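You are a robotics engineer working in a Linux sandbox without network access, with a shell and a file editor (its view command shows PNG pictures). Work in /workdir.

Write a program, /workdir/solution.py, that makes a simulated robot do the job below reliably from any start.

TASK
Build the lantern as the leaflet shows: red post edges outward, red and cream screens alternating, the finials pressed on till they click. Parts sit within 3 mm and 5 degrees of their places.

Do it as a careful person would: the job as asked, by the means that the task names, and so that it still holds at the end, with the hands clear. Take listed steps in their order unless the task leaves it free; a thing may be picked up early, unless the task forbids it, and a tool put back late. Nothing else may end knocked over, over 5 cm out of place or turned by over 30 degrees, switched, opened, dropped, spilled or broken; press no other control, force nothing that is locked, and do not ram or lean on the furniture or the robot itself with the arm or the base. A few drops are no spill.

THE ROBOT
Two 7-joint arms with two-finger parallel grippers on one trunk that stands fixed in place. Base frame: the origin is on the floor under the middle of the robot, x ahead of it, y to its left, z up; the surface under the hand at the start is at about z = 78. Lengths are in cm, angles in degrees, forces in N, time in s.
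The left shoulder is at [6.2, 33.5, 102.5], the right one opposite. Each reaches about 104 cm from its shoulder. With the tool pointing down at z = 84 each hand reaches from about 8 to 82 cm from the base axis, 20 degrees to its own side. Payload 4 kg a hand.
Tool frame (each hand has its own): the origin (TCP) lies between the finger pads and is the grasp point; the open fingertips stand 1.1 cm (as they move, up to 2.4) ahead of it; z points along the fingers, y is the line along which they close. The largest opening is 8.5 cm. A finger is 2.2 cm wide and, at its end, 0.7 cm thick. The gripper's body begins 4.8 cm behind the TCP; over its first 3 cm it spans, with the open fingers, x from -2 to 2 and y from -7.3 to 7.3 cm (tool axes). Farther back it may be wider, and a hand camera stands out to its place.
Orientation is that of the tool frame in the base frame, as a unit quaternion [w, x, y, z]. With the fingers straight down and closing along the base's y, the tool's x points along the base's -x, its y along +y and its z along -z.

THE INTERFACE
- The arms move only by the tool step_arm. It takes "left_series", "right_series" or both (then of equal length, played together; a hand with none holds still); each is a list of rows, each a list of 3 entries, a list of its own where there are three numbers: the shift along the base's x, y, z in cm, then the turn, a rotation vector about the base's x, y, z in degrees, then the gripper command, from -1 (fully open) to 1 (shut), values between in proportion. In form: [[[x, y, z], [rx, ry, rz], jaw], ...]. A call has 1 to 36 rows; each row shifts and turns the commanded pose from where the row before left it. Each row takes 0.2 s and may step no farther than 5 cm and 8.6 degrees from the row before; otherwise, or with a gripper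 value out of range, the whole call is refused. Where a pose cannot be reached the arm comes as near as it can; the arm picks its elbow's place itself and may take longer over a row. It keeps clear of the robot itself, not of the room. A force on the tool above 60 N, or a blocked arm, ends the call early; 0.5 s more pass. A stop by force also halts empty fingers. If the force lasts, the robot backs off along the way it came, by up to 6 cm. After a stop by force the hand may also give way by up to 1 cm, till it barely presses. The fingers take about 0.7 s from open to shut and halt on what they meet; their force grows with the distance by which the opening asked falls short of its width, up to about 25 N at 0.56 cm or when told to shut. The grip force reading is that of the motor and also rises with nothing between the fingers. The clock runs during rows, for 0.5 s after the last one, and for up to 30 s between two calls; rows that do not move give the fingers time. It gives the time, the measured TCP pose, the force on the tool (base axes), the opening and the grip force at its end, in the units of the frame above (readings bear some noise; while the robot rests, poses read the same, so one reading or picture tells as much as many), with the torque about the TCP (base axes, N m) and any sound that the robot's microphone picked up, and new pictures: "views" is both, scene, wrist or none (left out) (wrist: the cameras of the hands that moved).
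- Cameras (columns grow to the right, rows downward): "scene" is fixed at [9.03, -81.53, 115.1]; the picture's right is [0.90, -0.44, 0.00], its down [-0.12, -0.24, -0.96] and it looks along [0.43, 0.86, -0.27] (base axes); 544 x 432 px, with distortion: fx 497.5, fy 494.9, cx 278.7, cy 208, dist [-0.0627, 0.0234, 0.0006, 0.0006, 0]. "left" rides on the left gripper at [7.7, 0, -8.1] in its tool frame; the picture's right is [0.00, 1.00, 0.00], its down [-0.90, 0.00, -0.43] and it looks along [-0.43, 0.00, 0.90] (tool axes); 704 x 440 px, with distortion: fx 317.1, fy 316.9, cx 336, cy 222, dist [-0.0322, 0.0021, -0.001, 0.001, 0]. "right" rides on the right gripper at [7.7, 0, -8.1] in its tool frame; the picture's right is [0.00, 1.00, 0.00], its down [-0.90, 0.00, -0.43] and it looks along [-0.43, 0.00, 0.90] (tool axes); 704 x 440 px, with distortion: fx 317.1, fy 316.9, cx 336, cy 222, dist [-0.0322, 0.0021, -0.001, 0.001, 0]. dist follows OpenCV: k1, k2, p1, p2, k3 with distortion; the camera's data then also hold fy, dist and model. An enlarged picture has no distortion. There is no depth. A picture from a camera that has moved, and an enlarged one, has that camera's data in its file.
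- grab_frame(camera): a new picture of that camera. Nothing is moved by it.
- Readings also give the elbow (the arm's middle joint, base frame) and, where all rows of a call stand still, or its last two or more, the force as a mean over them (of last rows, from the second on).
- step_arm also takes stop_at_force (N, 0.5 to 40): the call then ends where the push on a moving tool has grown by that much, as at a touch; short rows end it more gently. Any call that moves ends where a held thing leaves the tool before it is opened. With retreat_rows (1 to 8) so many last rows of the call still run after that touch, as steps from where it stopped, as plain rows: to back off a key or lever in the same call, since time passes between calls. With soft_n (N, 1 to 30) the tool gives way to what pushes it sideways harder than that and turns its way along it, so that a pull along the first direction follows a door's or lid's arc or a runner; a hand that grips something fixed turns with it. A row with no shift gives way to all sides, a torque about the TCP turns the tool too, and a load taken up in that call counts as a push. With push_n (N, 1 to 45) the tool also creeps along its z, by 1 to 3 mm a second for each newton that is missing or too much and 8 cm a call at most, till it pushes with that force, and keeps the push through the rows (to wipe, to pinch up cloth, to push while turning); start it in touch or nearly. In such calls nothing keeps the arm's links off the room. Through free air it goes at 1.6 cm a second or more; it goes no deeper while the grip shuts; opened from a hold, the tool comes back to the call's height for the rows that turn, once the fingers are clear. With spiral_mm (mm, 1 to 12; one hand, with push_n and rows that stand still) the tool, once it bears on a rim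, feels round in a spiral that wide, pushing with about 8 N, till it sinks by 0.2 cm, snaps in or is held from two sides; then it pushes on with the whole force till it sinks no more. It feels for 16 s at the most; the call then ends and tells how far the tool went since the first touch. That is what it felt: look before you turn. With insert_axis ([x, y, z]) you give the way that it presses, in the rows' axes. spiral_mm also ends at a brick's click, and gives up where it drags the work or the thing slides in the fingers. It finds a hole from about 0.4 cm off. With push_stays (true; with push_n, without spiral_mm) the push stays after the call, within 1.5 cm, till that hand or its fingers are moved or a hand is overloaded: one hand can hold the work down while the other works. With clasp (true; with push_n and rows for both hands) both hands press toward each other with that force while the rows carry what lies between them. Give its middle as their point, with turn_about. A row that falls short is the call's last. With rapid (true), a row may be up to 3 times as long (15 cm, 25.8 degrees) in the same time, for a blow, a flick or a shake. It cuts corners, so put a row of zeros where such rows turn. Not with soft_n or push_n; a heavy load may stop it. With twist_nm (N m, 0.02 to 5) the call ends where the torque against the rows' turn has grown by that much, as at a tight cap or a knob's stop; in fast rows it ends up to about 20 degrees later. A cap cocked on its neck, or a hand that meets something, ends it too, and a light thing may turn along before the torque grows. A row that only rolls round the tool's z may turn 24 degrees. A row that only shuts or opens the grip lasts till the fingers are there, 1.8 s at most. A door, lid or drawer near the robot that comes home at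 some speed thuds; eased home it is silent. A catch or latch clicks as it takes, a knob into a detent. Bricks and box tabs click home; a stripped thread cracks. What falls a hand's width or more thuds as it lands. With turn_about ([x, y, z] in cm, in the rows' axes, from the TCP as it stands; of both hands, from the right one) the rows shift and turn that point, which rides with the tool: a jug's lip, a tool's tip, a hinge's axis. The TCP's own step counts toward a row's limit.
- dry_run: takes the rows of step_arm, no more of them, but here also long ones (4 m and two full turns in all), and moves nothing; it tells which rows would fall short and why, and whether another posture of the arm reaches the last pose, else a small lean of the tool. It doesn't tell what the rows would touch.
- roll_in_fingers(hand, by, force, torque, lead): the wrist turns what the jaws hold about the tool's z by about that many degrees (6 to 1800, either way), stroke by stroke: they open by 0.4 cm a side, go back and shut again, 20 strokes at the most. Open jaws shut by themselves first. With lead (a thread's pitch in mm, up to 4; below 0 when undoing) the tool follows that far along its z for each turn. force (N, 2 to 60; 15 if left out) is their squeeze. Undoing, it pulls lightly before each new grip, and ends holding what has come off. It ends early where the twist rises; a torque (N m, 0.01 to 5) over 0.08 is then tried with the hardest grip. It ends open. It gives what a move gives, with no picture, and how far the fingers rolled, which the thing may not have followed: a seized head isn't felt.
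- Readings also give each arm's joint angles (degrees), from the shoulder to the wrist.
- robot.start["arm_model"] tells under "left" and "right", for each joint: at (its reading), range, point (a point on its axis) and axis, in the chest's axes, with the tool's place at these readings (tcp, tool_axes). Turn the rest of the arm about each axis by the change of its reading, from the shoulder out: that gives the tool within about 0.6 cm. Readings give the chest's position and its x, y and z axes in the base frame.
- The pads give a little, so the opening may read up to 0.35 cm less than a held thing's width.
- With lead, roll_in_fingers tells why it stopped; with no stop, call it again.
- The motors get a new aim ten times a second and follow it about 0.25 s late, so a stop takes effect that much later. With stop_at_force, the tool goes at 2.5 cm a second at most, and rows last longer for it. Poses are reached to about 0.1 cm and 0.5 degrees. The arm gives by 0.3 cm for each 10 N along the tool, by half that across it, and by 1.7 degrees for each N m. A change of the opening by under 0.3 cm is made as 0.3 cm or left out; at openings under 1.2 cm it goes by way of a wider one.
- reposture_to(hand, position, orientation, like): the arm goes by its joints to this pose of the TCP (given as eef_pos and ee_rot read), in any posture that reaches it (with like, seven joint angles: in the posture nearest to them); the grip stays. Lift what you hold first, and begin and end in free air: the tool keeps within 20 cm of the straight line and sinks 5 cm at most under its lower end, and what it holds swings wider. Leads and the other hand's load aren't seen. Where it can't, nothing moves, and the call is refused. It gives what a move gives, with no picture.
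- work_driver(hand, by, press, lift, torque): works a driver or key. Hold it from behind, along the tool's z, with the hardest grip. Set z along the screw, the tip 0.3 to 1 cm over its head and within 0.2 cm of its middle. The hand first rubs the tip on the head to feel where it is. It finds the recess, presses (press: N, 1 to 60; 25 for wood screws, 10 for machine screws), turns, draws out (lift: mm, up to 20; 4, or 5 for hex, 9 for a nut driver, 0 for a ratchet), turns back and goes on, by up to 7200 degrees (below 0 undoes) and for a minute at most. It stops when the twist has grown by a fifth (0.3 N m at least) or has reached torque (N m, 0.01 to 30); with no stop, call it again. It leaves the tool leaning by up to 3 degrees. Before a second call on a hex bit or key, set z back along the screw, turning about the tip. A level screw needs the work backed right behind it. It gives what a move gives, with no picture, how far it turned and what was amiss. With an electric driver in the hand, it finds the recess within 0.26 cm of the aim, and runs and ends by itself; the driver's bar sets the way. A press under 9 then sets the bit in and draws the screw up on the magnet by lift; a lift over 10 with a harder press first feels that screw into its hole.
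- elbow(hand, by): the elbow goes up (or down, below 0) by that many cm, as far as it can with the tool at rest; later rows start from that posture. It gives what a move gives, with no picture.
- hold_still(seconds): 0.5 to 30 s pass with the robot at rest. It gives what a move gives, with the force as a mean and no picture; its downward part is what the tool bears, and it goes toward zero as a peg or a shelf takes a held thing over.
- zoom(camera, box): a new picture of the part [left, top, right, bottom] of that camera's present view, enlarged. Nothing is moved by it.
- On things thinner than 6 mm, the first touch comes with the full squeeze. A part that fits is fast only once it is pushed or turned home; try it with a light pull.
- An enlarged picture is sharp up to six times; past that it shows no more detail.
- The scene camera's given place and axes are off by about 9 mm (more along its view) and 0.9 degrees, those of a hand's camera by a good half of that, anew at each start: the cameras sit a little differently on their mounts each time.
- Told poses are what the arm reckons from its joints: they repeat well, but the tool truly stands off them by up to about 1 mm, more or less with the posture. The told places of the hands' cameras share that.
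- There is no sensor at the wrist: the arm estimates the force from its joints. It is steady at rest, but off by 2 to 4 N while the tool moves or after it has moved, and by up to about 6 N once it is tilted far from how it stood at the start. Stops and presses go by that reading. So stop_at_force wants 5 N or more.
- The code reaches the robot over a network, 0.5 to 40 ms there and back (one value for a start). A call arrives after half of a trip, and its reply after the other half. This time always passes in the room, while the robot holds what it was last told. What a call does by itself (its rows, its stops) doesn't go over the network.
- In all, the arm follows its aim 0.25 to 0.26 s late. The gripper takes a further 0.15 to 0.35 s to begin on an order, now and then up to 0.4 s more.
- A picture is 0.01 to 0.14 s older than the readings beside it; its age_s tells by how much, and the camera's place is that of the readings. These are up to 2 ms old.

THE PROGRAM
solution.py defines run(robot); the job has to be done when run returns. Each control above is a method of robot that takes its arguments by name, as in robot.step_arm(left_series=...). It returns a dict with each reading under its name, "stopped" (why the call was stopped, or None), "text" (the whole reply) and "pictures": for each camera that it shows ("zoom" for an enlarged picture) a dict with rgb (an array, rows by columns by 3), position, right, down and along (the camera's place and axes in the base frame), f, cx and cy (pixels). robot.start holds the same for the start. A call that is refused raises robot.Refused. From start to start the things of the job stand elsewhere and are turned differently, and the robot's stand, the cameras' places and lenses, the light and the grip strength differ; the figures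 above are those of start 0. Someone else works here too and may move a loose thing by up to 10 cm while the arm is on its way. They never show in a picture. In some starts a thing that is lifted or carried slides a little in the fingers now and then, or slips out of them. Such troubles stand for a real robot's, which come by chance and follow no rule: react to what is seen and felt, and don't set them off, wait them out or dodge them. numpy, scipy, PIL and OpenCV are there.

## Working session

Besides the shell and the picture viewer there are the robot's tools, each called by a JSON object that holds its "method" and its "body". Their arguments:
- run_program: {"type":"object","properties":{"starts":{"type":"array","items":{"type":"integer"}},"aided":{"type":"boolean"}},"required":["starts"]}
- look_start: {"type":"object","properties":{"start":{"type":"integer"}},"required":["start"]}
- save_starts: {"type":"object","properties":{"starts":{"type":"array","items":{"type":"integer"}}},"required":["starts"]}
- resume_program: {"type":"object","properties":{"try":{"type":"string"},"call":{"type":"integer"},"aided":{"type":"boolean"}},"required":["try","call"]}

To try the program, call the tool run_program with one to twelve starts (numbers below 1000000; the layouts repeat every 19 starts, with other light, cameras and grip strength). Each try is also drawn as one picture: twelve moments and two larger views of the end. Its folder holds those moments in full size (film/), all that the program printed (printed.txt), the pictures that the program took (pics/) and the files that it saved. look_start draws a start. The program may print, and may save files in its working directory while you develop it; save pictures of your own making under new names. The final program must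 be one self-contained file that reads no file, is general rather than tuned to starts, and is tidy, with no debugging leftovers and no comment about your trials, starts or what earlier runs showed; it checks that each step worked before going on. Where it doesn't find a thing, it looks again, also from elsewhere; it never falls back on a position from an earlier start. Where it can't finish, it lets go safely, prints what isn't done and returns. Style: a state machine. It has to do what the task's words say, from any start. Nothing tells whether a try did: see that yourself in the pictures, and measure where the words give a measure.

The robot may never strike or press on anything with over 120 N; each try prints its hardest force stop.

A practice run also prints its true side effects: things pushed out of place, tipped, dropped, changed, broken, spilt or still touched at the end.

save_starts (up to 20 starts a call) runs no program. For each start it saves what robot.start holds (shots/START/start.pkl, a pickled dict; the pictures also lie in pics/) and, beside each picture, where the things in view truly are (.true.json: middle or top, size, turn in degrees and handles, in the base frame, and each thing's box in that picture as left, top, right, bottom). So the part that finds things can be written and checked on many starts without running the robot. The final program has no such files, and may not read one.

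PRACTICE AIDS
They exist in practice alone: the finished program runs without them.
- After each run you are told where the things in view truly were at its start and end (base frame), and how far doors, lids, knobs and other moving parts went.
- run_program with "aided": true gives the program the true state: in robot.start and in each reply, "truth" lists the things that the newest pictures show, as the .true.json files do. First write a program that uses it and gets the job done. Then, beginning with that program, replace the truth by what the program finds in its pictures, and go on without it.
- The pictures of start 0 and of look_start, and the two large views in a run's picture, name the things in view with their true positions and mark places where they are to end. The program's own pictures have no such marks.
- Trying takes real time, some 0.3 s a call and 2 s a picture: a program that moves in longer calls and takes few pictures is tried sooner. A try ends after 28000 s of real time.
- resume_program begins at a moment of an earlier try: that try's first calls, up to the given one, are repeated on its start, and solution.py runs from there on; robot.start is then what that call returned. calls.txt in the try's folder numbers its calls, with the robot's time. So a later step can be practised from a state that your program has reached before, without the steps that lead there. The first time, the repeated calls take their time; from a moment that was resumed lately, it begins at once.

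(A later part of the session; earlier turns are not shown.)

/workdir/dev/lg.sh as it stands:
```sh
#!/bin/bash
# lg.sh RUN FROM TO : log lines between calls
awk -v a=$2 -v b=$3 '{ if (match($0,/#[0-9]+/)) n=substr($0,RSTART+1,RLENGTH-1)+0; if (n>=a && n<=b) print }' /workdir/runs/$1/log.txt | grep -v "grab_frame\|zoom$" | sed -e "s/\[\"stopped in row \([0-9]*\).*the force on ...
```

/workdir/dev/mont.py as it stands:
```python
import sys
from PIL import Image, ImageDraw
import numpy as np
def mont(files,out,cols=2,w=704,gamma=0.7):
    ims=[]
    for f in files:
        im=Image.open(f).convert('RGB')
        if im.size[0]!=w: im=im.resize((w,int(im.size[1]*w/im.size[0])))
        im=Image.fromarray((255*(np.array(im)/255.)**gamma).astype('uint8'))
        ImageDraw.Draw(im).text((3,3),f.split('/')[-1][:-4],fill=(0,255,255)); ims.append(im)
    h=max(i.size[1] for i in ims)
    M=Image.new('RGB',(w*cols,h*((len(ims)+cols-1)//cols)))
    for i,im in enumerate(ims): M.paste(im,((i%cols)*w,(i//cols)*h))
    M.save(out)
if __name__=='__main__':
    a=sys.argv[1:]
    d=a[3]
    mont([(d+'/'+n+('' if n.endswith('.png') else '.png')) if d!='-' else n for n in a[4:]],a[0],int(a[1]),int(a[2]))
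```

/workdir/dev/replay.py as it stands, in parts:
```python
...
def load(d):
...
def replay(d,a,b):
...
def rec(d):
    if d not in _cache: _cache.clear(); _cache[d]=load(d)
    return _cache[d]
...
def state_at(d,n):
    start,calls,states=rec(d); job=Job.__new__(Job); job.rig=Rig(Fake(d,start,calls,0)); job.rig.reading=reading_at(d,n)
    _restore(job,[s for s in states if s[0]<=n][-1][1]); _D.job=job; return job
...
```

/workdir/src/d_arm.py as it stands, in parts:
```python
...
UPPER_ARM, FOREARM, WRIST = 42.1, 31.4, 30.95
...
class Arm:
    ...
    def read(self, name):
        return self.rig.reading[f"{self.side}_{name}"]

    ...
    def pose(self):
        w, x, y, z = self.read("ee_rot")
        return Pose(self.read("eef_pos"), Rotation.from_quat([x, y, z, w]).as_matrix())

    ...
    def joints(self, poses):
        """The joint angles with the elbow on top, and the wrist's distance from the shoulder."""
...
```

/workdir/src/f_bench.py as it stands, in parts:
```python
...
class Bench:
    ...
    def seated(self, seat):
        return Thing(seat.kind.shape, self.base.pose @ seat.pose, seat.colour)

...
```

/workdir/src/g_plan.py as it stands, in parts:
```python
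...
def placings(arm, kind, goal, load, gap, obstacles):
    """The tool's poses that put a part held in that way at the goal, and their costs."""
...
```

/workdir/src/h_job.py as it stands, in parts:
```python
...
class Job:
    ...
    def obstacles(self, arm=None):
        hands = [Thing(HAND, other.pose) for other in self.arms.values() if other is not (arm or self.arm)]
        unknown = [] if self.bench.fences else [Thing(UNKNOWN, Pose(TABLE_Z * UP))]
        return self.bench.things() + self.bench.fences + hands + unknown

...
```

```bash
cd /workdir; cat > /tmp/t22.py <<'E'
import sys; sys.argv=['x']
exec(open('dev/replay.py').read())
st=rec('015_start12')[0]
for s in ('left','right'): print(s,st['arm_model'][s])
for d,ns in (('015_start12',(389,391,397,401)),('015_start11',(426,428,434,557))):
    calls=rec(d)[1]
    for n in ns:
        r=calls[n][2]; job=state_at(d,n); a=job.arms['left']
        print(d,n,r['left_eef_pos'],a.pose.axis,r['left_joint angles'],r['left_elbow'],'model',a.joints([a.pose]),'wrist',a.pose.p-WRIST*a.pose.axis)
        print('      right',r['right_eef_pos'],r['right_elbow'],job.arms['right'].pose.axis)
    if d=='015_start12':
        for n in (398,399,400,402): print(n,calls[n][0],calls[n][1] if n==402 else np.sum([row[0] for row in calls[n][1]['left_series']],0))
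        job=state_at(d,397); print(job.bench.seated(job.seat).pose.p, job.goal.p)
        arm=job.arms['left']; seat=job.seat
        poses,costs=placings(arm,seat.kind,job.bench.seated(seat).pose,arm.load.pose,job.grasp.gap,job.obstacles())
        for p,c in zip(poses,costs): print(p.p,p.axis,round(c,2),arm.joints([p]), p.p-WRIST*p.axis)
print(rec('015_start11')[1][557][2]['text'][-600:])
E
python3 /tmp/t22.py
```

```text
left {'at': [12.15, 18.1, -22.5, 77.96, 6.79, 85.37, 145.81], 'range': [[-175.0, 175.0], [-126.0, 126.0], [-175.0, 175.0], [2.0, 145.0], [-175.0, 175.0], [-117.0, 117.0], [-175.0, 175.0]], 'point': [[6.0, 33.0, -12.84], [6.11, 33.53, 0.0], [12.64, 32.77, 20.0], [18.67, 30.87, 40.07], [35.5, 18.67, 38.43], [44.22, 12.72, 37.56], [44.18, 12.7, 20.81]], 'axis': [[0.0, 0.0, -1.0], [0.2105, 0.9776, 0.0], [0.3036, -0.0654, 0.9505], [0.55, 0.8266, -0.1188], [0.8242, -0.5603, -0.0824], [0.5621, 0.8271, -0.0011], [-0.002, 0.0, -1.0]], 'slides': [False, False, False, False, False, False, False], 'tcp': [44.15, 12.7, 6.61], 'tool_axes': [[-1.0, 0.0003, 0.002], [0.0003, 1.0, 0.0], [-0.002, 0.0, -1.0]]}
right {'at': [-47.68, 34.81, -87.36, 89.03, 34.84, 89.31, 140.31], 'range': [[-175.0, 175.0], [-126.0, 126.0], [-175.0, 175.0], [2.0, 145.0], [-175.0, 175.0], [-117.0, 117.0], [-175.0, 175.0]], 'point': [[6.0, -33.0, -12.84], [5.6, -33.36, 0.0], [13.22, -42.67, 17.27], [20.97, -51.15, 34.91], [36.7, -37.45, 35.01], [44.85, -30.69, 34.88], [44.85, -30.7, 18.14]], 'axis': [[0.0, 0.0, 1.0], [0.7394, 0.6733, 0.0], [-0.3844, 0.4221, -0.821], [-0.5181, 0.6375, 0.5703], [-0.7705, -0.6373, 0.0125], [-0.6374, 0.7705, -0.0012], [-0.0004, 0.0012, 1.0]], 'slides': [False, False, False, False, False, False, False], 'tcp': [44.85, -30.71, 3.93], 'tool_axes': [[-1.0, 0.0015, -0.0004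], [0.0015, 1.0, -0.0012], [0.0004, -0.0012, -1.0]]}
015_start12 389 [40.37, 16.44, 88.28] [ 0.   -0.01 -1.  ] [162.5, -32.7, 122.6, 114.2, 34.9, 52.1, -103.5] [27.68, 38.29, 138.21] model (array([[ 25.45,  22.18,   0.  , 112.93,  -0.45,  44.71, -70.31]]), array([41.57])) wrist [ 40.36  16.64 119.23]
      right [35.83, -28.47, 108.23] [5.7, -33.4, 144.59] [ 0.17  0.62 -0.77]
015_start12 391 [43.97, 20.08, 87.69] [-0.36 -0.36 -0.86] [144.2, -55.7, 115.0, 96.2, 22.3, 69.2, -77.4] [34.8, 52.0, 126.7] model (array([[  2.02,  38.01,   0.  ,  94.68, -23.33,  70.56, -34.82]]), array([50.42])) wrist [ 54.97  31.26 114.37]
      right [35.83, -28.47, 108.24] [5.58, -33.41, 144.59] [ 0.17  0.62 -0.77]
015_start12 397 [41.38, 17.71, 84.55] [-0.35 -0.36 -0.86] [146.3, -56.0, 117.5, 103.1, 23.0, 60.3, -80.4] [35.62, 50.91, 126.5] model (array([[  4.95,  38.57,   0.  , 101.64, -26.31,  62.52, -34.06]]), array([47.17])) wrist [ 52.17  28.99 111.28]
      right [35.83, -28.48, 108.24] [5.58, -33.41, 144.59] [ 0.17  0.62 -0.77]
015_start12 401 [41.41, 17.69, 104.55] [-0.35 -0.36 -0.86] [141.5, -41.1, 104.3, 86.8, 9.6, 86.6, -81.9] [28.12, 48.89, 134.6] model (array([[  4.97,  23.19,   0.  ,  85.21, -23.17,  91.54, -47.59]]), array([54.58])) wrist [ 52.2   28.97 131.28]
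      right [35.83, -28.47, 108.24] [5.58, -33.41, 144.59] [ 0.17  0.62 -0.77]
398 dry_run [  0.68 -27.54  14.08]
399 dry_run [  0.68 -27.54  14.08]
400 dry_run [  0.68 -27.54  14.08]
402 reposture_to {'hand': 'left', 'position': [41.38, 17.71, 104.55], 'orientation': [np.float64(-4.7667001834345594e-17), np.float64(0.9201069711739871), np.float64(0.3916671566483864), np.float64(8.684372835861821e-17)], 'like': [23.355025142697617, 11.3020926496337, 0.0, 93.97513570268258, 9.974671795756418e-15, 74.72277164768373, -69.47157434157117]}
[42.85 -9.35 93.7 ] [48.04 -5.95 95.99]
[ 42.85 -11.21  96.03] [ 0.    0.87 -0.5 ] 215.12 (array([[  62.59,   80.99,    0.  ,    6.04,   41.01,  142.48, -130.83]]), array([80.49])) [ 42.82 -38.01 111.5 ]
[ 43.33 -11.15  96.03] [-0.22  0.84 -0.5 ] 219.26 (array([[  57.72,   81.21,    0.  ,    6.04,   29.32,  148.17, -145.61]]), array([83.33])) [ 50.24 -37.05 111.5 ]
[ 43.78 -10.96  96.03] [-0.43  0.75 -0.5 ] 222.2 (array([[  52.71,   81.33,    0.  ,    6.04,   13.55,  151.76, -164.32]]), array([84.92])) [ 57.16 -34.19 111.5 ]
[ 44.17 -10.67  96.03] [-0.61  0.61 -0.5 ] 120.85 (array([[ 47.64,  81.35,   0.  ,   6.04,  -4.84, 152.5 , 174.42]]), array([85.23])) [ 63.1  -29.64 111.5 ]
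[ 44.46 -10.28  96.03] [-0.75  0.43 -0.5 ] 118.9 (array([[ 42.6 ,  81.28,   0.  ,   6.04, -22.22, 150.21, 154.13]]), array([84.25])) [ 67.66 -23.71 111.5 ]
[44.65 -9.83 96.03] [-0.84  0.23 -0.5 ] 115.19 (array([[ 37.65,  81.11,   0.  ,   6.04, -35.89, 145.43, 137.46]]), array([82.01])) [ 70.53 -16.8  111.5 ]
[44.71 -9.35 96.03] [-0.87  0.   -0.5 ] 110.85 (array([[ 32.89,  80.83,   0.  ,   6.04, -45.61, 138.93, 124.52]]), array([78.55])) [ 71.52  -9.38 111.5 ]
[44.65 -8.87 96.03] [-0.84 -0.22 -0.5 ] 106.68 (array([[ 28.43,  80.42,   0.  ,   6.04, -52.27, 131.24, 114.29]]), array([73.96])) [ 70.55  -1.96 111.5 ]
[44.47 -8.42 96.03] [-0.75 -0.43 -0.5 ] 0.45 (array([[ 24.44,  63.97,   0.  ,  43.58, -48.23, 109.29, 124.81]]), array([68.36])) [ 67.69   4.95 111.5 ]
[44.17 -8.04 96.03] [-0.61 -0.61 -0.5 ] 0.0 (array([[ 21.14,  54.05,   0.  ,  65.96, -52.44,  93.1 , 127.57]]), array([61.93])) [ 63.14  10.9  111.5 ]
[43.79 -7.74 96.03] [-0.43 -0.75 -0.5 ] 0.01 (array([[ 18.9 ,  45.83,   0.  ,  84.5 , -60.04,  78.71, 130.3 ]]), array([54.88])) [ 57.21  15.46 111.5 ]
[43.34 -7.55 96.03] [-0.23 -0.84 -0.5 ] 0.02 (array([[ 18.31,  38.62,   0.  , 100.88, -71.61,  65.67, 134.64]]), array([47.53])) [ 50.3   18.33 111.5 ]
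[42.86 -7.49 96.03] [-0.   -0.87 -0.5 ] 0.06 (array([[ 20.34,  32.4 ,   0.  , 115.29, -89.03,  54.34, 141.89]]), array([40.36])) [ 42.89  19.31 111.5 ]
[42.37 -7.55 96.03] [ 0.22 -0.84 -0.5 ] 0.16 (array([[  26.42,   27.45,    0.  ,  127.09, -114.89,   45.78,  153.23]]), array([34.12])) [ 35.47  18.35 111.5 ]
[41.92 -7.74 96.03] [ 0.43 -0.75 -0.5 ] 0.77 (array([[  37.81,   24.36,    0.  ,  134.78, -150.12,   41.18,  168.18]]), array([29.93])) [ 28.55  15.49 111.5 ]
[41.54 -8.03 96.03] [ 0.61 -0.61 -0.5 ] 101.85 (array([[  53.  ,   23.72,    0.  ,  136.42,  169.36,   40.39, -175.85]]), array([29.04])) [ 22.61  10.94 111.5 ]
[41.24 -8.42 96.03] [ 0.75 -0.43 -0.5 ] 0.25 (array([[  66.7 ,   25.69,    0.  ,  131.42,  130.78,   43.03, -160.12]]), array([31.77])) [ 18.05   5.01 111.5 ]
[41.06 -8.87 96.03] [ 0.84 -0.23 -0.5 ] 0.1 (array([[  75.26,   29.83,    0.  ,  121.35,  100.27,   49.79, -146.79]]), array([37.18])) [ 15.17  -1.9  111.5 ]
[40.99 -9.35 96.03] [ 0.87 -0.   -0.5 ] 0.03 (array([[  79.04,   35.5 ,    0.  ,  108.07,   79.1 ,   59.96, -137.67]]), array([44.02])) [ 14.19  -9.32 111.5 ]
[41.06 -9.83 96.03] [ 0.84  0.22 -0.5 ] 0.01 (array([[  79.56,   42.25,    0.  ,   92.61,   65.02,   72.27, -132.11]]), array([51.36])) [ 15.16 -16.74 111.5 ]
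[ 41.24 -10.28  96.03] [ 0.75  0.43 -0.5 ] 102.0 (array([[  78.02,   49.95,    0.  ,   75.19,   55.67,   86.01, -128.76]]), array([58.6])) [ 18.01 -23.65 111.5 ]
[ 41.54 -10.66  96.03] [ 0.61  0.61 -0.5 ] 102.0 (array([[  75.18,   58.88,    0.  ,   55.06,   49.79,  101.19, -126.3 ]]), array([65.36])) [ 22.56 -29.6  111.5 ]
[ 41.92 -10.96  96.03] [ 0.43  0.75 -0.5 ] 204.59 (array([[  71.48,   70.89,    0.  ,   27.85,   48.17,  119.35, -121.74]]), array([71.39])) [ 28.49 -34.16 111.5 ]
[ 42.37 -11.15  96.03] [ 0.23  0.84 -0.5 ] 210.78 (array([[  67.22,   80.65,    0.  ,    6.04,   49.13,  135.36, -119.33]]), array([76.48])) [ 35.4  -37.03 111.5 ]
015_start11 426 [36.22, 12.31, 84.54] [ 0.13 -0.48 -0.86] [10.2, 23.5, -2.4, 137.9, -82.3, 25.7, -39.9] [22.6, 30.6, 141.1] model (array([[ 12.23,  23.51,   0.  , 138.04, -83.08,  26.69, -39.25]]), array([28.15])) wrist [ 32.14  27.31 111.3 ]
      right [31.93, -36.12, 108.35] [7.3, -34.1, 144.51] [ 0.16  0.62 -0.76]
015_start11 428 [30.72, -10.91, 98.6] [ 0.67  0.55 -0.5 ] [93.3, 52.2, 15.3, 65.8, 37.7, 97.6, -126.3] [4.59, -0.3, 128.12] model (array([[  86.29,   51.9 ,    0.  ,   65.45,   46.24,  102.67, -132.11]]), array([62.1])) wrist [  9.97 -27.91 114.03]
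      right [31.93, -36.12, 108.35] [7.3, -34.1, 144.51] [ 0.16  0.62 -0.76]
015_start11 434 [29.78, -11.54, 98.57] [ 0.67  0.55 -0.5 ] [76.7, 55.1, -23.4, 63.1, 59.2, 113.0, -139.4] [14.5, -0.3, 126.8] model (array([[  87.18,   52.71,    0.  ,   63.71,   45.82,  103.91, -132.1 ]]), array([62.68])) wrist [  9.05 -28.56 114.01]
      right [31.93, -36.12, 108.35] [7.3, -34.1, 144.51] [ 0.17  0.62 -0.76]
015_start11 557 [35.34, 11.94, 85.12] [-0.5  -0.   -0.87] [8.1, 44.3, -27.6, 94.2, 3.3, 70.9, -35.2] [35.01, 29.51, 132.79] model (array([[ 25.14,  40.64,   0.  ,  94.99, -12.93,  72.16, -18.59]]), array([50.28])) wrist [ 50.72  12.   111.98]
      right [31.93, -36.13, 108.36] [7.3, -34.1, 144.51] [ 0.17  0.62 -0.76]
g: 1.72
left_gripper_force: 32.4
left_joint angles: [8.1, 44.3, -27.6, 94.2, 3.3, 70.9, -35.2]
left_elbow: [35.01, 29.51, 132.79]
right_eef_pos: [31.93, -36.13, 108.36]
right_ee_rot: [0.273, -0.574, 0.744, 0.208]
right_wrist_force: [1.3, -1.1, -1.1]
right_wrist_torque: [0.34, -0.02, 0.18]
right_opening: 8.52
right_gripper_force: 0.2
right_joint angles: [-17.6, 1.7, 30.9, 112.0, -33.3, 91.5, -49.3]
right_elbow: [7.3, -34.1, 144.51]
left joints allow a turn about the tool's z of: [270.0, -210.0]
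chest position: [0.01, -0.02, 102.48]
chest axes: [[1.0, 0.0, 0.0], [0.0, 1.0, 0.0], [0.0, 0.0, 1.0]]
```

```bash
cd /workdir; cat > /tmp/t23.py <<'E'
import sys,glob,pickle,numpy as np
out={}
for d in sorted(glob.glob('runs/012*')+glob.glob('runs/015*')):
    f=open(d+'/rec.pkl','rb'); st=pickle.load(f); R=[]; n=0
    while True:
        try: r=pickle.load(f)
        except Exception: break
        if r[0] in('state','resume'): continue
        n+=1
        if isinstance(r[2],dict) and 'clock' in r[2]:
            x=r[2]; R.append((n,r[0],{k:x[k] for k in x if k.startswith(('left_','right_'))},[l for l in x['text'].split('\n') if 'out of reach' in l]))
        elif r[0] in('dry_run','reposture_to'):
            t=r[2] if isinstance(r[2],str) else r[2]['text']
            if 'every row' not in t: R.append((n,r[0],None,[t[:200]]))
    out[d]=(st,R)
pickle.dump(out,open('/tmp/joints.pkl','wb'))
E
python3 /tmp/t23.py; cat > /tmp/t24.py <<'E'
import pickle,numpy as np,re
out=pickle.load(open('/tmp/joints.pkl','rb'))
for d,(st,R) in out.items():
    s=''
    for h in ('left','right'):
        Q=np.array([r[2][h+'_joint angles'] for r in R if r[2]]); N=[r[0] for r in R if r[2]]
        bad=np.abs(Q[:,0])>115
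        runs=[(N[i]) for i in range(1,len(N)) if bad[i]!=bad[i-1]]
        s+=' %s q1[%d %d] q3[%d %d] flips %s'%(h[0],Q[:,0].min(),Q[:,0].max(),Q[:,2].min(),Q[:,2].max(),runs[:8])
    print(d[5:],s,'repost',[r[0] for r in R if r[1]=='reposture_to'][:6])
    w=[(r[0],re.sub(r'.*\(row \d+: ','',t)[:40]) for r in R for t in r[3]]
    if w: print('      ',w[:5])
E
python3 /tmp/t24.py
```

```text
012_start10  l q1[-39 94] q3[-55 45] flips [] r q1[-72 25] q3[-86 4] flips [] repost [2, 85]
012_start13  l q1[-37 40] q3[-62 25] flips [] r q1[-1 61] q3[-16 62] flips [] repost []
012_start3  l q1[-47 51] q3[-73 23] flips [] r q1[-55 26] q3[-79 6] flips [] repost [2]
012_start4  l q1[-16 51] q3[-54 35] flips [] r q1[-40 15] q3[-80 1] flips [] repost [2]
012_start6  l q1[-33 41] q3[-69 14] flips [] r q1[-28 111] q3[-24 73] flips [] repost [2]
012_start7  l q1[-50 79] q3[-83 38] flips [] r q1[-42 49] q3[-81 31] flips [] repost [2]
012_start8  l q1[-21 48] q3[-52 38] flips [] r q1[10 63] q3[-5 59] flips [] repost [1]
012_start9  l q1[-17 48] q3[-29 36] flips [] r q1[-38 28] q3[-65 3] flips [] repost []
015_start11  l q1[-13 93] q3[-43 36] flips [] r q1[-47 61] q3[-42 64] flips [] repost [2]
       [(434, 'the arm would meet the other arm; short '), (500, 'the arm would meet the other arm; short '), (508, 'the arm would meet the other arm; short '), (513, 'the arm would meet the other arm; short ')]
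015_start12  l q1[-16 169] q3[-22 132] flips [377, 429] r q1[-45 35] q3[-88 4] flips [] repost [2, 402, 406, 410, 414, 418]
       [(398, 'joint 1 at its end (1 is at the shoulder'), (399, 'joint 1 at its end (1 is at the shoulder'), (400, 'joint 1 at its end (1 is at the shoulder'), (402, 'reposture_to was refused: it found no wa'), (403, 'joint 1 at its end (1 is at the shoulder')]
015_start14  l q1[-57 94] q3[-78 26] flips [] r q1[-47 52] q3[-85 43] flips [] repost [2]
015_start15  l q1[-50 74] q3[-97 27] flips [] r q1[-35 54] q3[-79 46] flips [] repost [2]
015_start16  l q1[-13 51] q3[-14 40] flips [] r q1[-36 15] q3[-83 6] flips [] repost [2]
015_start17  l q1[-20 90] q3[-59 31] flips [] r q1[-38 120] q3[-33 79] flips [2] repost [2]
015_start18  l q1[-52 102] q3[-85 36] flips [] r q1[-23 59] q3[-45 51] flips [] repost []
015_start19  l q1[-75 95] q3[-63 52] flips [] r q1[-39 55] q3[-79 39] flips [] repost [2]
```

```bash
cd /workdir; for d in runs/0*; do if [ -f $d/log.txt ]; then awk -v d=$d '/^== /{st=$0} /SETBACK.*(found again|not where it was)/{print d, substr(st,1,60), $0}' $d/log.txt; fi; done | cut -c1-170
```

```text
runs/010_start1 == SHIFT #56 t76 real94 candle@0  !! SETBACK the base had to be found again
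runs/011_start2 == TAKE #386 t611 real916 finial@60 FINIAL [34.66 17.49 79.6 !! SETBACK the finial is not where it was
runs/011_start5 == PRESS #467 t735 real1108 finial@-120  !! SETBACK the base had to be found again
runs/012_start10 == TAKE #454 t662 real1032 finial@120 FINIAL [51.39 15.69 79 !! SETBACK the finial is not where it was
runs/012_start3 == ALIGN #306 t390 real604 red screen@30  !! SETBACK the base had to be found again
runs/012_start4 == TAKE #223 t317 real492 post@120 POST [56.15 25.12 80.5 ]  !! SETBACK the post is not where it was
runs/012_start4 == TAKE #247 t347 real535 post@120 POST [ 60.03 -25.47  80.5 !! SETBACK the post is not where it was
runs/012_start4 == TAKE #251 t351 real540 post@120 POST [ 59.64 -32.45  80.5 !! SETBACK the post is not where it was
runs/012_start8 == INSERT #253 t331 real510 red screen@-90  !! SETBACK the base had to be found again
runs/012_start8 == ALIGN #274 t375 real588 red screen@-90  !! SETBACK the base had to be found again
runs/012_start8 == ALIGN #284 t380 real602 red screen@-90  !! SETBACK the base had to be found again
runs/012_start8 == ALIGN #293 t385 real613 red screen@-90  !! SETBACK the base had to be found again
runs/012_start8 == ALIGN #302 t390 real624 red screen@-90  !! SETBACK the base had to be found again
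runs/012_start8 == ALIGN #311 t396 real636 red screen@-90  !! SETBACK the base had to be found again
runs/012_start8 == ALIGN #320 t401 real648 red screen@-90  !! SETBACK the base had to be found again
runs/012_start9 == INSERT #205 t263 real431 red screen@30  !! SETBACK the base had to be found again
runs/015_start14 == TAKE #476 t750 real1004 finial@120 FINIAL [41.58 20.59 79 !! SETBACK the finial is not where it was
runs/015_start15 == TAKE #394 t609 real834 finial@-60 FINIAL [30.55 18.59 79. !! SETBACK the finial is not where it was
runs/015_start17 == ALIGN #298 t448 real659 cream screen@90  !! SETBACK the base had to be found again
runs/015_start19 == TAKE #57 t75 real114 candle@0 CANDLE [40.6  12.13 80.1 ]  !! SETBACK the candle is not where it was
```

```bash
cd /workdir; rm -f /tmp/a.png; ls runs/016_start17/pics | tail -30 | grep png; python3 dev/mont.py /tmp/a.png 2 760 - runs/016_start17/film/11*.png $(ls runs/016_start17/pics/*right.png | tail -1) start0/pics/000_scene.png start0/pics/000_right.png 2>&1 | tail -1; ls runs/016_start17/film
```

```text
314_right.png
315_right.png
317_right.png
318_right.png
319_right.png
320_right.png
321_right.png
322_right.png
323_right.png
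324_right.png
00_0s.png
01_35s.png
02_56s.png
03_83s.png
04_103s.png
05_134s.png
06_161s.png
07_205s.png
08_242s.png
09_304s.png
10_359s.png
11_427s.png
```

View /tmp/a.png

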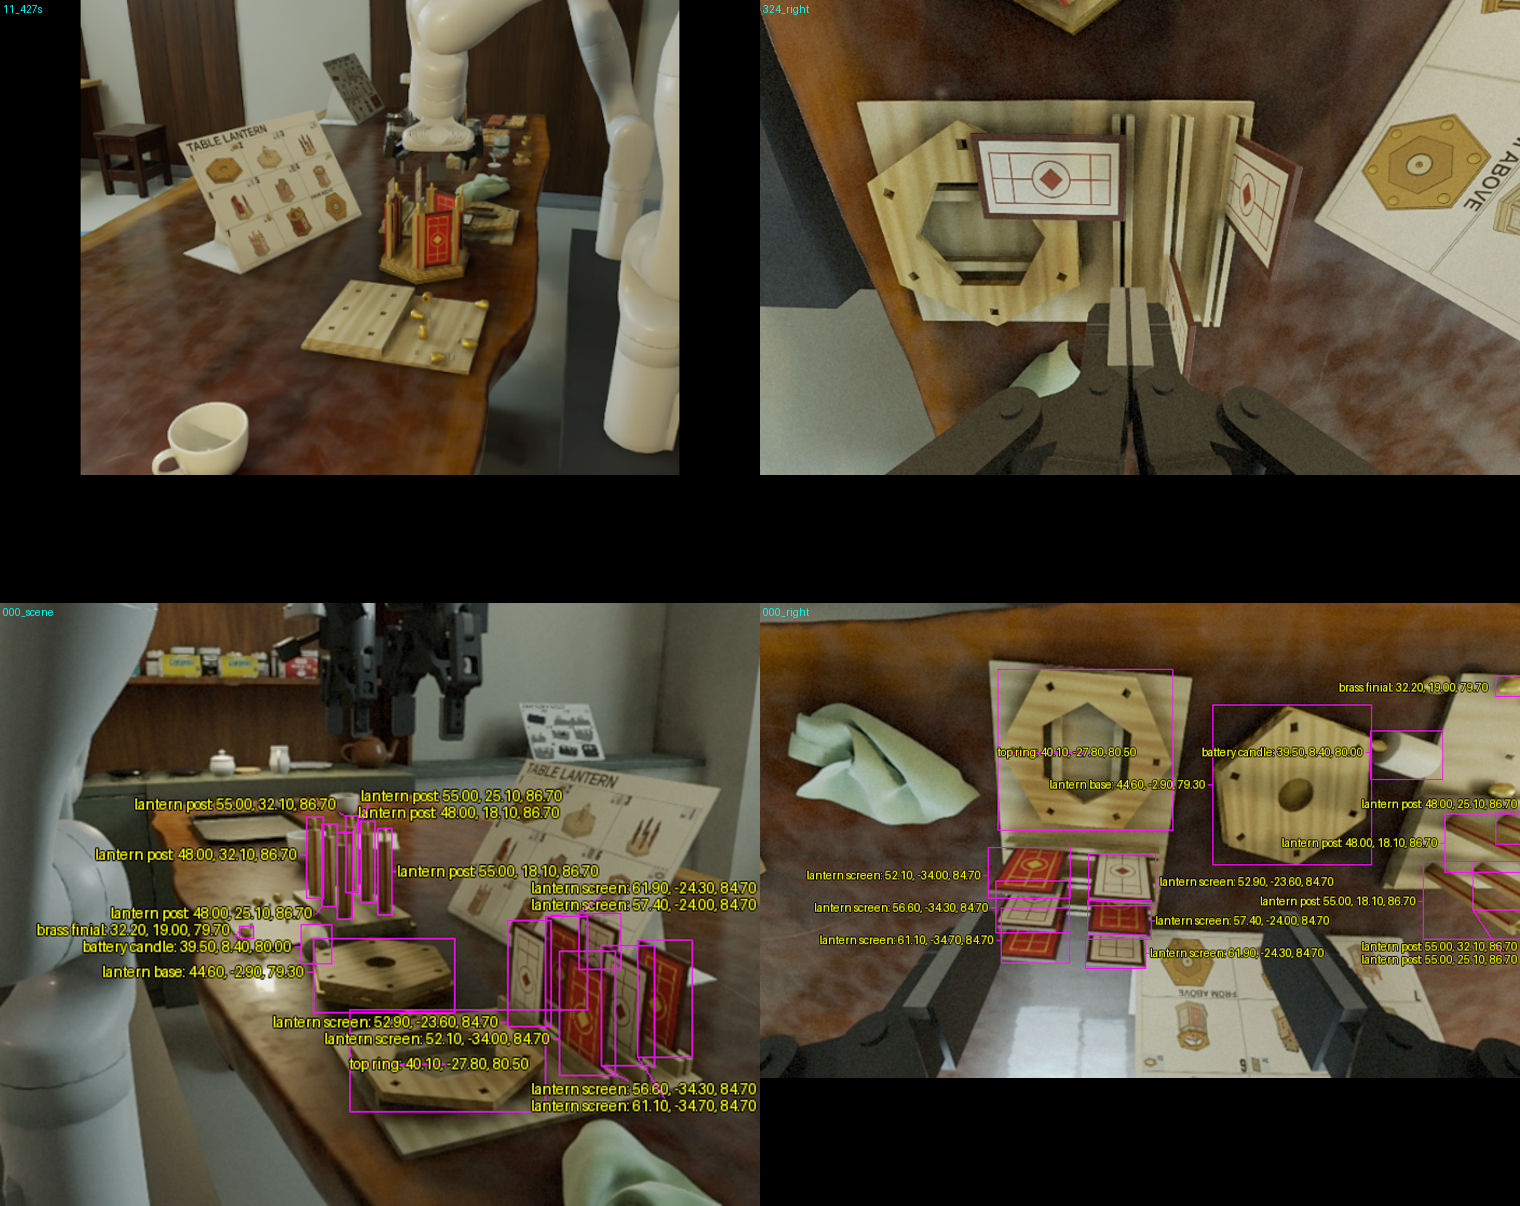

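```bash
cd /workdir; dev/lg.sh 010_start1 44 66 200; dev/lg.sh 011_start5 455 480 200;  dev/lg.sh 012_start3 296 312 200
```

```text
      identify [0.86, 0.31, 0.31, 0.28] FINIAL [41.8  26.88 78.8 ] az0 ln0.1 ERR[-9.5  -0.02  0.34] tyaw-92.0 ttilt90
      identify [0.52, 0.96, 0.49, 0.49] FINIAL [39.08  4.06 78.9 ] az124 ln90.0 ERR[-12.92 -21.82  -0.8 ] tyaw-92.0 ttilt90
      identify [0.46, 0.8, 0.46, 0.46] FINIAL [45.72 17.32 79.7 ] az87 ln90.0 ERR[-5.51 -8.34 -0.  ] tyaw-92.0 ttilt90
      identify [0.63, 0.82, 0.54, 0.4] FINIAL [49.97 26.94 79.7 ] az-1 ln89.9 ERR[-0.1   0.02  0.  ] tyaw-92.0 ttilt90
== NEXT #47 t54 real79  
== CHOOSE #47 t54 real79 candle@0 
== TAKE #47 t54 real80 candle@0 CANDLE [37.83 14.41 78.8 ] az-0 ln0.4 ERR[ 0.05 -0.17  0.05] tyaw-31.0 ttilt0 tool [37.85 14.44 83.66] fingers [-0.01 -0.01 -1.  ] cost 0.0 direct True
  #49 t67 step l 36  [37.68, 14.42, 90.56] F [-1.2, 3.4, -0.8] o 5.72 
  #50 t67 step l 1  [37.7, 14.41, 90.59] F [-1.1, 3.3, -0.3] o 5.72 
      confirm [0.88] CANDLE [38.02 14.5  78.83] az-0 ln0.1 ERR[ 0.22 -0.1   0.08] tyaw-31.0 ttilt0 moved [0.19 0.09 0.02]
  #53 t69 step l 4  [38.06, 14.46, 89.65] F [0.6, 0.8, -2.0] o 5.72 
  #54 t72 step l 10 f8.0 [38.06, 14.53, 83.65] F [1.7, 2.3, 0.0] o 5.72 
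  #55 t74 step l 1  [38.08, 14.54, 83.67] F [-1.4, 2.6, 0.7] o 3.96 
  #56 t76 step l 6 f25 [38.05, 14.53, 86.7] F [0.1, -1.0, -1.3] o 3.96 
== SHIFT #56 t76 real94 candle@0 
  #58 t84 step l 36  [38.74, 37.77, 107.46] F [0.8, 2.4, -2.5] o 3.96 
  #59 t86 step l 7  [38.87, 41.2, 110.53] F [-0.4, 1.1, -1.6] o 3.96 
  #61 t89 step r 12  [51.86, -8.27, 90.11] F [-0.8, 0.6, -0.3] o 0.0 
      refit_base [0.26] (False, 'BASE [51.92 -8.35 80.7 ] az-2 ln0.0 ERR[-0.58 -0.15  0.05] tyaw178.0 ttilt0')
  #64 t90 step r 6  [51.76, -9.96, 102.35] F [-1.1, 1.1, -3.0] o 0.0 
      spot_base [0.94] (True, 'BASE [52.61 -8.07 80.7 ] az-2 ln0.0 ERR[0.11 0.13 0.05] tyaw178.0 ttilt0')
      refit_base [0.95] (True, 'BASE [52.63 -8.03 80.7 ] az-2 ln0.0 ERR[0.13 0.17 0.05] tyaw178.0 ttilt0')
!! SETBACK the base had to be found again
== RECOVER #65 t90 real110 candle@0 
== SHIFT #65 t90 real110 candle@0 
  #455 t720 step l 3  [50.96, 2.64, 99.6] F [1.2, -0.9, 1.0] o 0.0 
!! SETBACK the left hand fell short
== RECOVER #455 t720 real1085 finial@60 
== NEXT #455 t720 real1085 finial@60 
== PRESS #455 t720 real1085 finial@120 
  #457 t722 step l 5  [43.72, 5.73, 103.59] F [2.0, -0.4, 0.9] o 0.0 
      refit_base [0.6] (True, 'BASE [44.72 -2.2  80.7 ] az-23 ln0.0 ERR[-0.08  0.    0.05] tyaw-83.0 ttilt0')
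      is_seated [0.67] ('finial', True_)
  #459 t724 step l 4  [43.75, 5.84, 99.49] F [1.8, -1.0, 1.5] o 0.0 
  #460 t727 step l 13 f22 [43.9, 5.58, 98.62] F [0.9, -0.3, 3.2] o 0.0 ['heard: snap', "stopped in row 13 (left hand): the force on the tool changed by as much as was asked; the commanded pose now lie
  #461 t728 step l 3  [43.63, 5.85, 101.0] F [1.0, -0.5, 0.7] o 0.0 
== NEXT #461 t728 real1096 finial@120 
== PRESS #461 t728 real1096 finial@180 
  #463 t729 step l 5  [37.38, 0.89, 103.58] F [1.3, -0.1, 0.9] o 0.0 
      refit_base [0.6] (True, 'BASE [44.72 -2.22 80.7 ] az-23 ln0.0 ERR[-0.08 -0.02  0.05] tyaw-83.0 ttilt0')
      is_seated [0.59] ('finial', True_)
  #465 t731 step l 4  [37.43, 0.99, 99.54] F [-0.3, 0.0, 2.0] o 0.0 
  #466 t734 step l 13 f22 [37.52, 0.85, 98.59] F [0.9, 0.0, 4.3] o 0.0 ['heard: snap', "stopped in row 13 (left hand): the force on the tool changed by as much as was asked; the commanded pose now lie
  #467 t735 step l 3  [37.29, 1.09, 101.04] F [0.7, -0.3, -0.5] o 0.0 
== NEXT #467 t735 real1108 finial@180 
== PRESS #467 t735 real1108 finial@-120 
  #469 t737 step l 5  [38.24, -7.09, 103.5] F [-0.3, 1.7, 1.7] o 0.0 
      refit_base [0.49] (False, 'BASE [44.72 -2.22 80.7 ] az-23 ln0.0 ERR[-0.08 -0.02  0.05] tyaw-83.0 ttilt0')
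  #472 t740 step l 9  [41.6, -2.2, 117.56] F [0.1, -0.1, -0.5] o 0.0 
      spot_base [0.72] (True, 'BASE [44.75 -2.1  80.7 ] az-24 ln0.0 ERR[-0.05  0.1   0.05] tyaw-83.0 ttilt0')
      refit_base [0.68] (True, 'BASE [44.74 -2.09 80.7 ] az-24 ln0.0 ERR[-0.06  0.11  0.05] tyaw-83.0 ttilt0')
!! SETBACK the base had to be found again
== RECOVER #473 t740 real1115 finial@-120 
== NEXT #473 t740 real1115 finial@-120 
== PRESS #473 t740 real1115 finial@-120 
  #475 t742 step l 6  [38.34, -6.88, 103.5] F [1.2, 0.8, 0.7] o 0.0 
      refit_base [0.54] (True, 'BASE [44.66 -2.09 80.7 ] az-23 ln0.0 ERR[-0.14  0.11  0.05] tyaw-83.0 ttilt0')
      is_seated [0.71] ('finial', True_)
  #477 t744 step l 4  [38.23, -6.82, 99.57] F [2.0, 0.2, 2.5] o 0.0 
  #478 t747 step l 13 f22 [38.37, -7.07, 98.57] F [-0.6, 1.5, 24.2] o 0.0 ['heard: snap']
  #479 t748 step l 3  [38.11, -6.62, 99.56] F [0.0, 0.5, -0.4] o 0.0 
!! SETBACK the left hand fell short
== RECOVER #479 t748 real1130 finial@-120 
== NEXT #479 t748 real1130 finial@-120 
== PRESS #479 t748 real1130 finial@-60 
      see_load [0.78, 0.79, 0.87] ('SCREEN [54.29  4.06 95.55] az55 ln0.2 ERR[ 0.01 -0.14  0.05] tyaw-35.0 ttilt0', 'slid', ([-0.1 , -0.11, -0.01]), ([0.13, 0.13, 0.23]))
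      refit_base [0.7] (True, 'BASE [50.4  -1.65 80.7 ] az26 ln0.0 ERR[ 0.   -0.05  0.05] tyaw-95.0 ttilt0')
== INSERT #299 t357 real550 red screen@30 
  #300 t359 step r 5  [54.31, 4.27, 104.1] F [0.2, 0.1, 0.6] o 0.4 
  #301 t361 step r 26 f8.0 [54.32, 4.33, 103.55] F [-0.1, -0.3, 0.0] o 0.4 STOP8
  #302 t378 step r 1 {'push_n': 12, 'spiral_mm': 3} [54.11, 4.47, 103.48] F [0.2, 0.3, 8.1] o 0.4 ['the right tool went since the first touch: [-0.22, 0.13, -0.06]']
  #303 t383 step r 25 f16.0 [53.78, 5.29, 96.98] F [-1.7, 2.4, 2.7] o 0.4 STOP16
  #304 t388 step r 12 f30 [53.89, 5.13, 104.12] F [0.4, 0.6, -0.5] o 0.4 
!! SETBACK the red screen does not go in
== RECOVER #304 t388 real601 red screen@30 
== CARRY #304 t388 real601 red screen@30 
  #306 t390 step r 9  [54.35, 4.08, 106.41] F [-0.3, 0.9, -1.2] o 0.4 
== ALIGN #306 t390 real604 red screen@30 
      see_load [0.51, 0.46, 0.68] ('SCREEN [54.33  3.9  95.61] az55 ln0.2 ERR[-1.56  0.9  -1.69] tyaw-35.0 ttilt51', 'slid', ([-0.11, -0.15, -0.01]), ([0.15, 0.02, 0.43]))
      refit_base [0.26] (False, 'BASE [50.4  -1.65 80.7 ] az26 ln0.0 ERR[-0.9  -0.25  0.05] tyaw-94.0 ttilt0')
      refit_base [0.37] (False, 'BASE [50.4  -1.65 80.7 ] az26 ln0.0 ERR[-0.9  -0.25  0.05] tyaw-94.0 ttilt0')
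  #312 t393 step r 9  [51.02, -4.94, 116.13] F [0.6, 0.8, -0.5] o 0.4 
```

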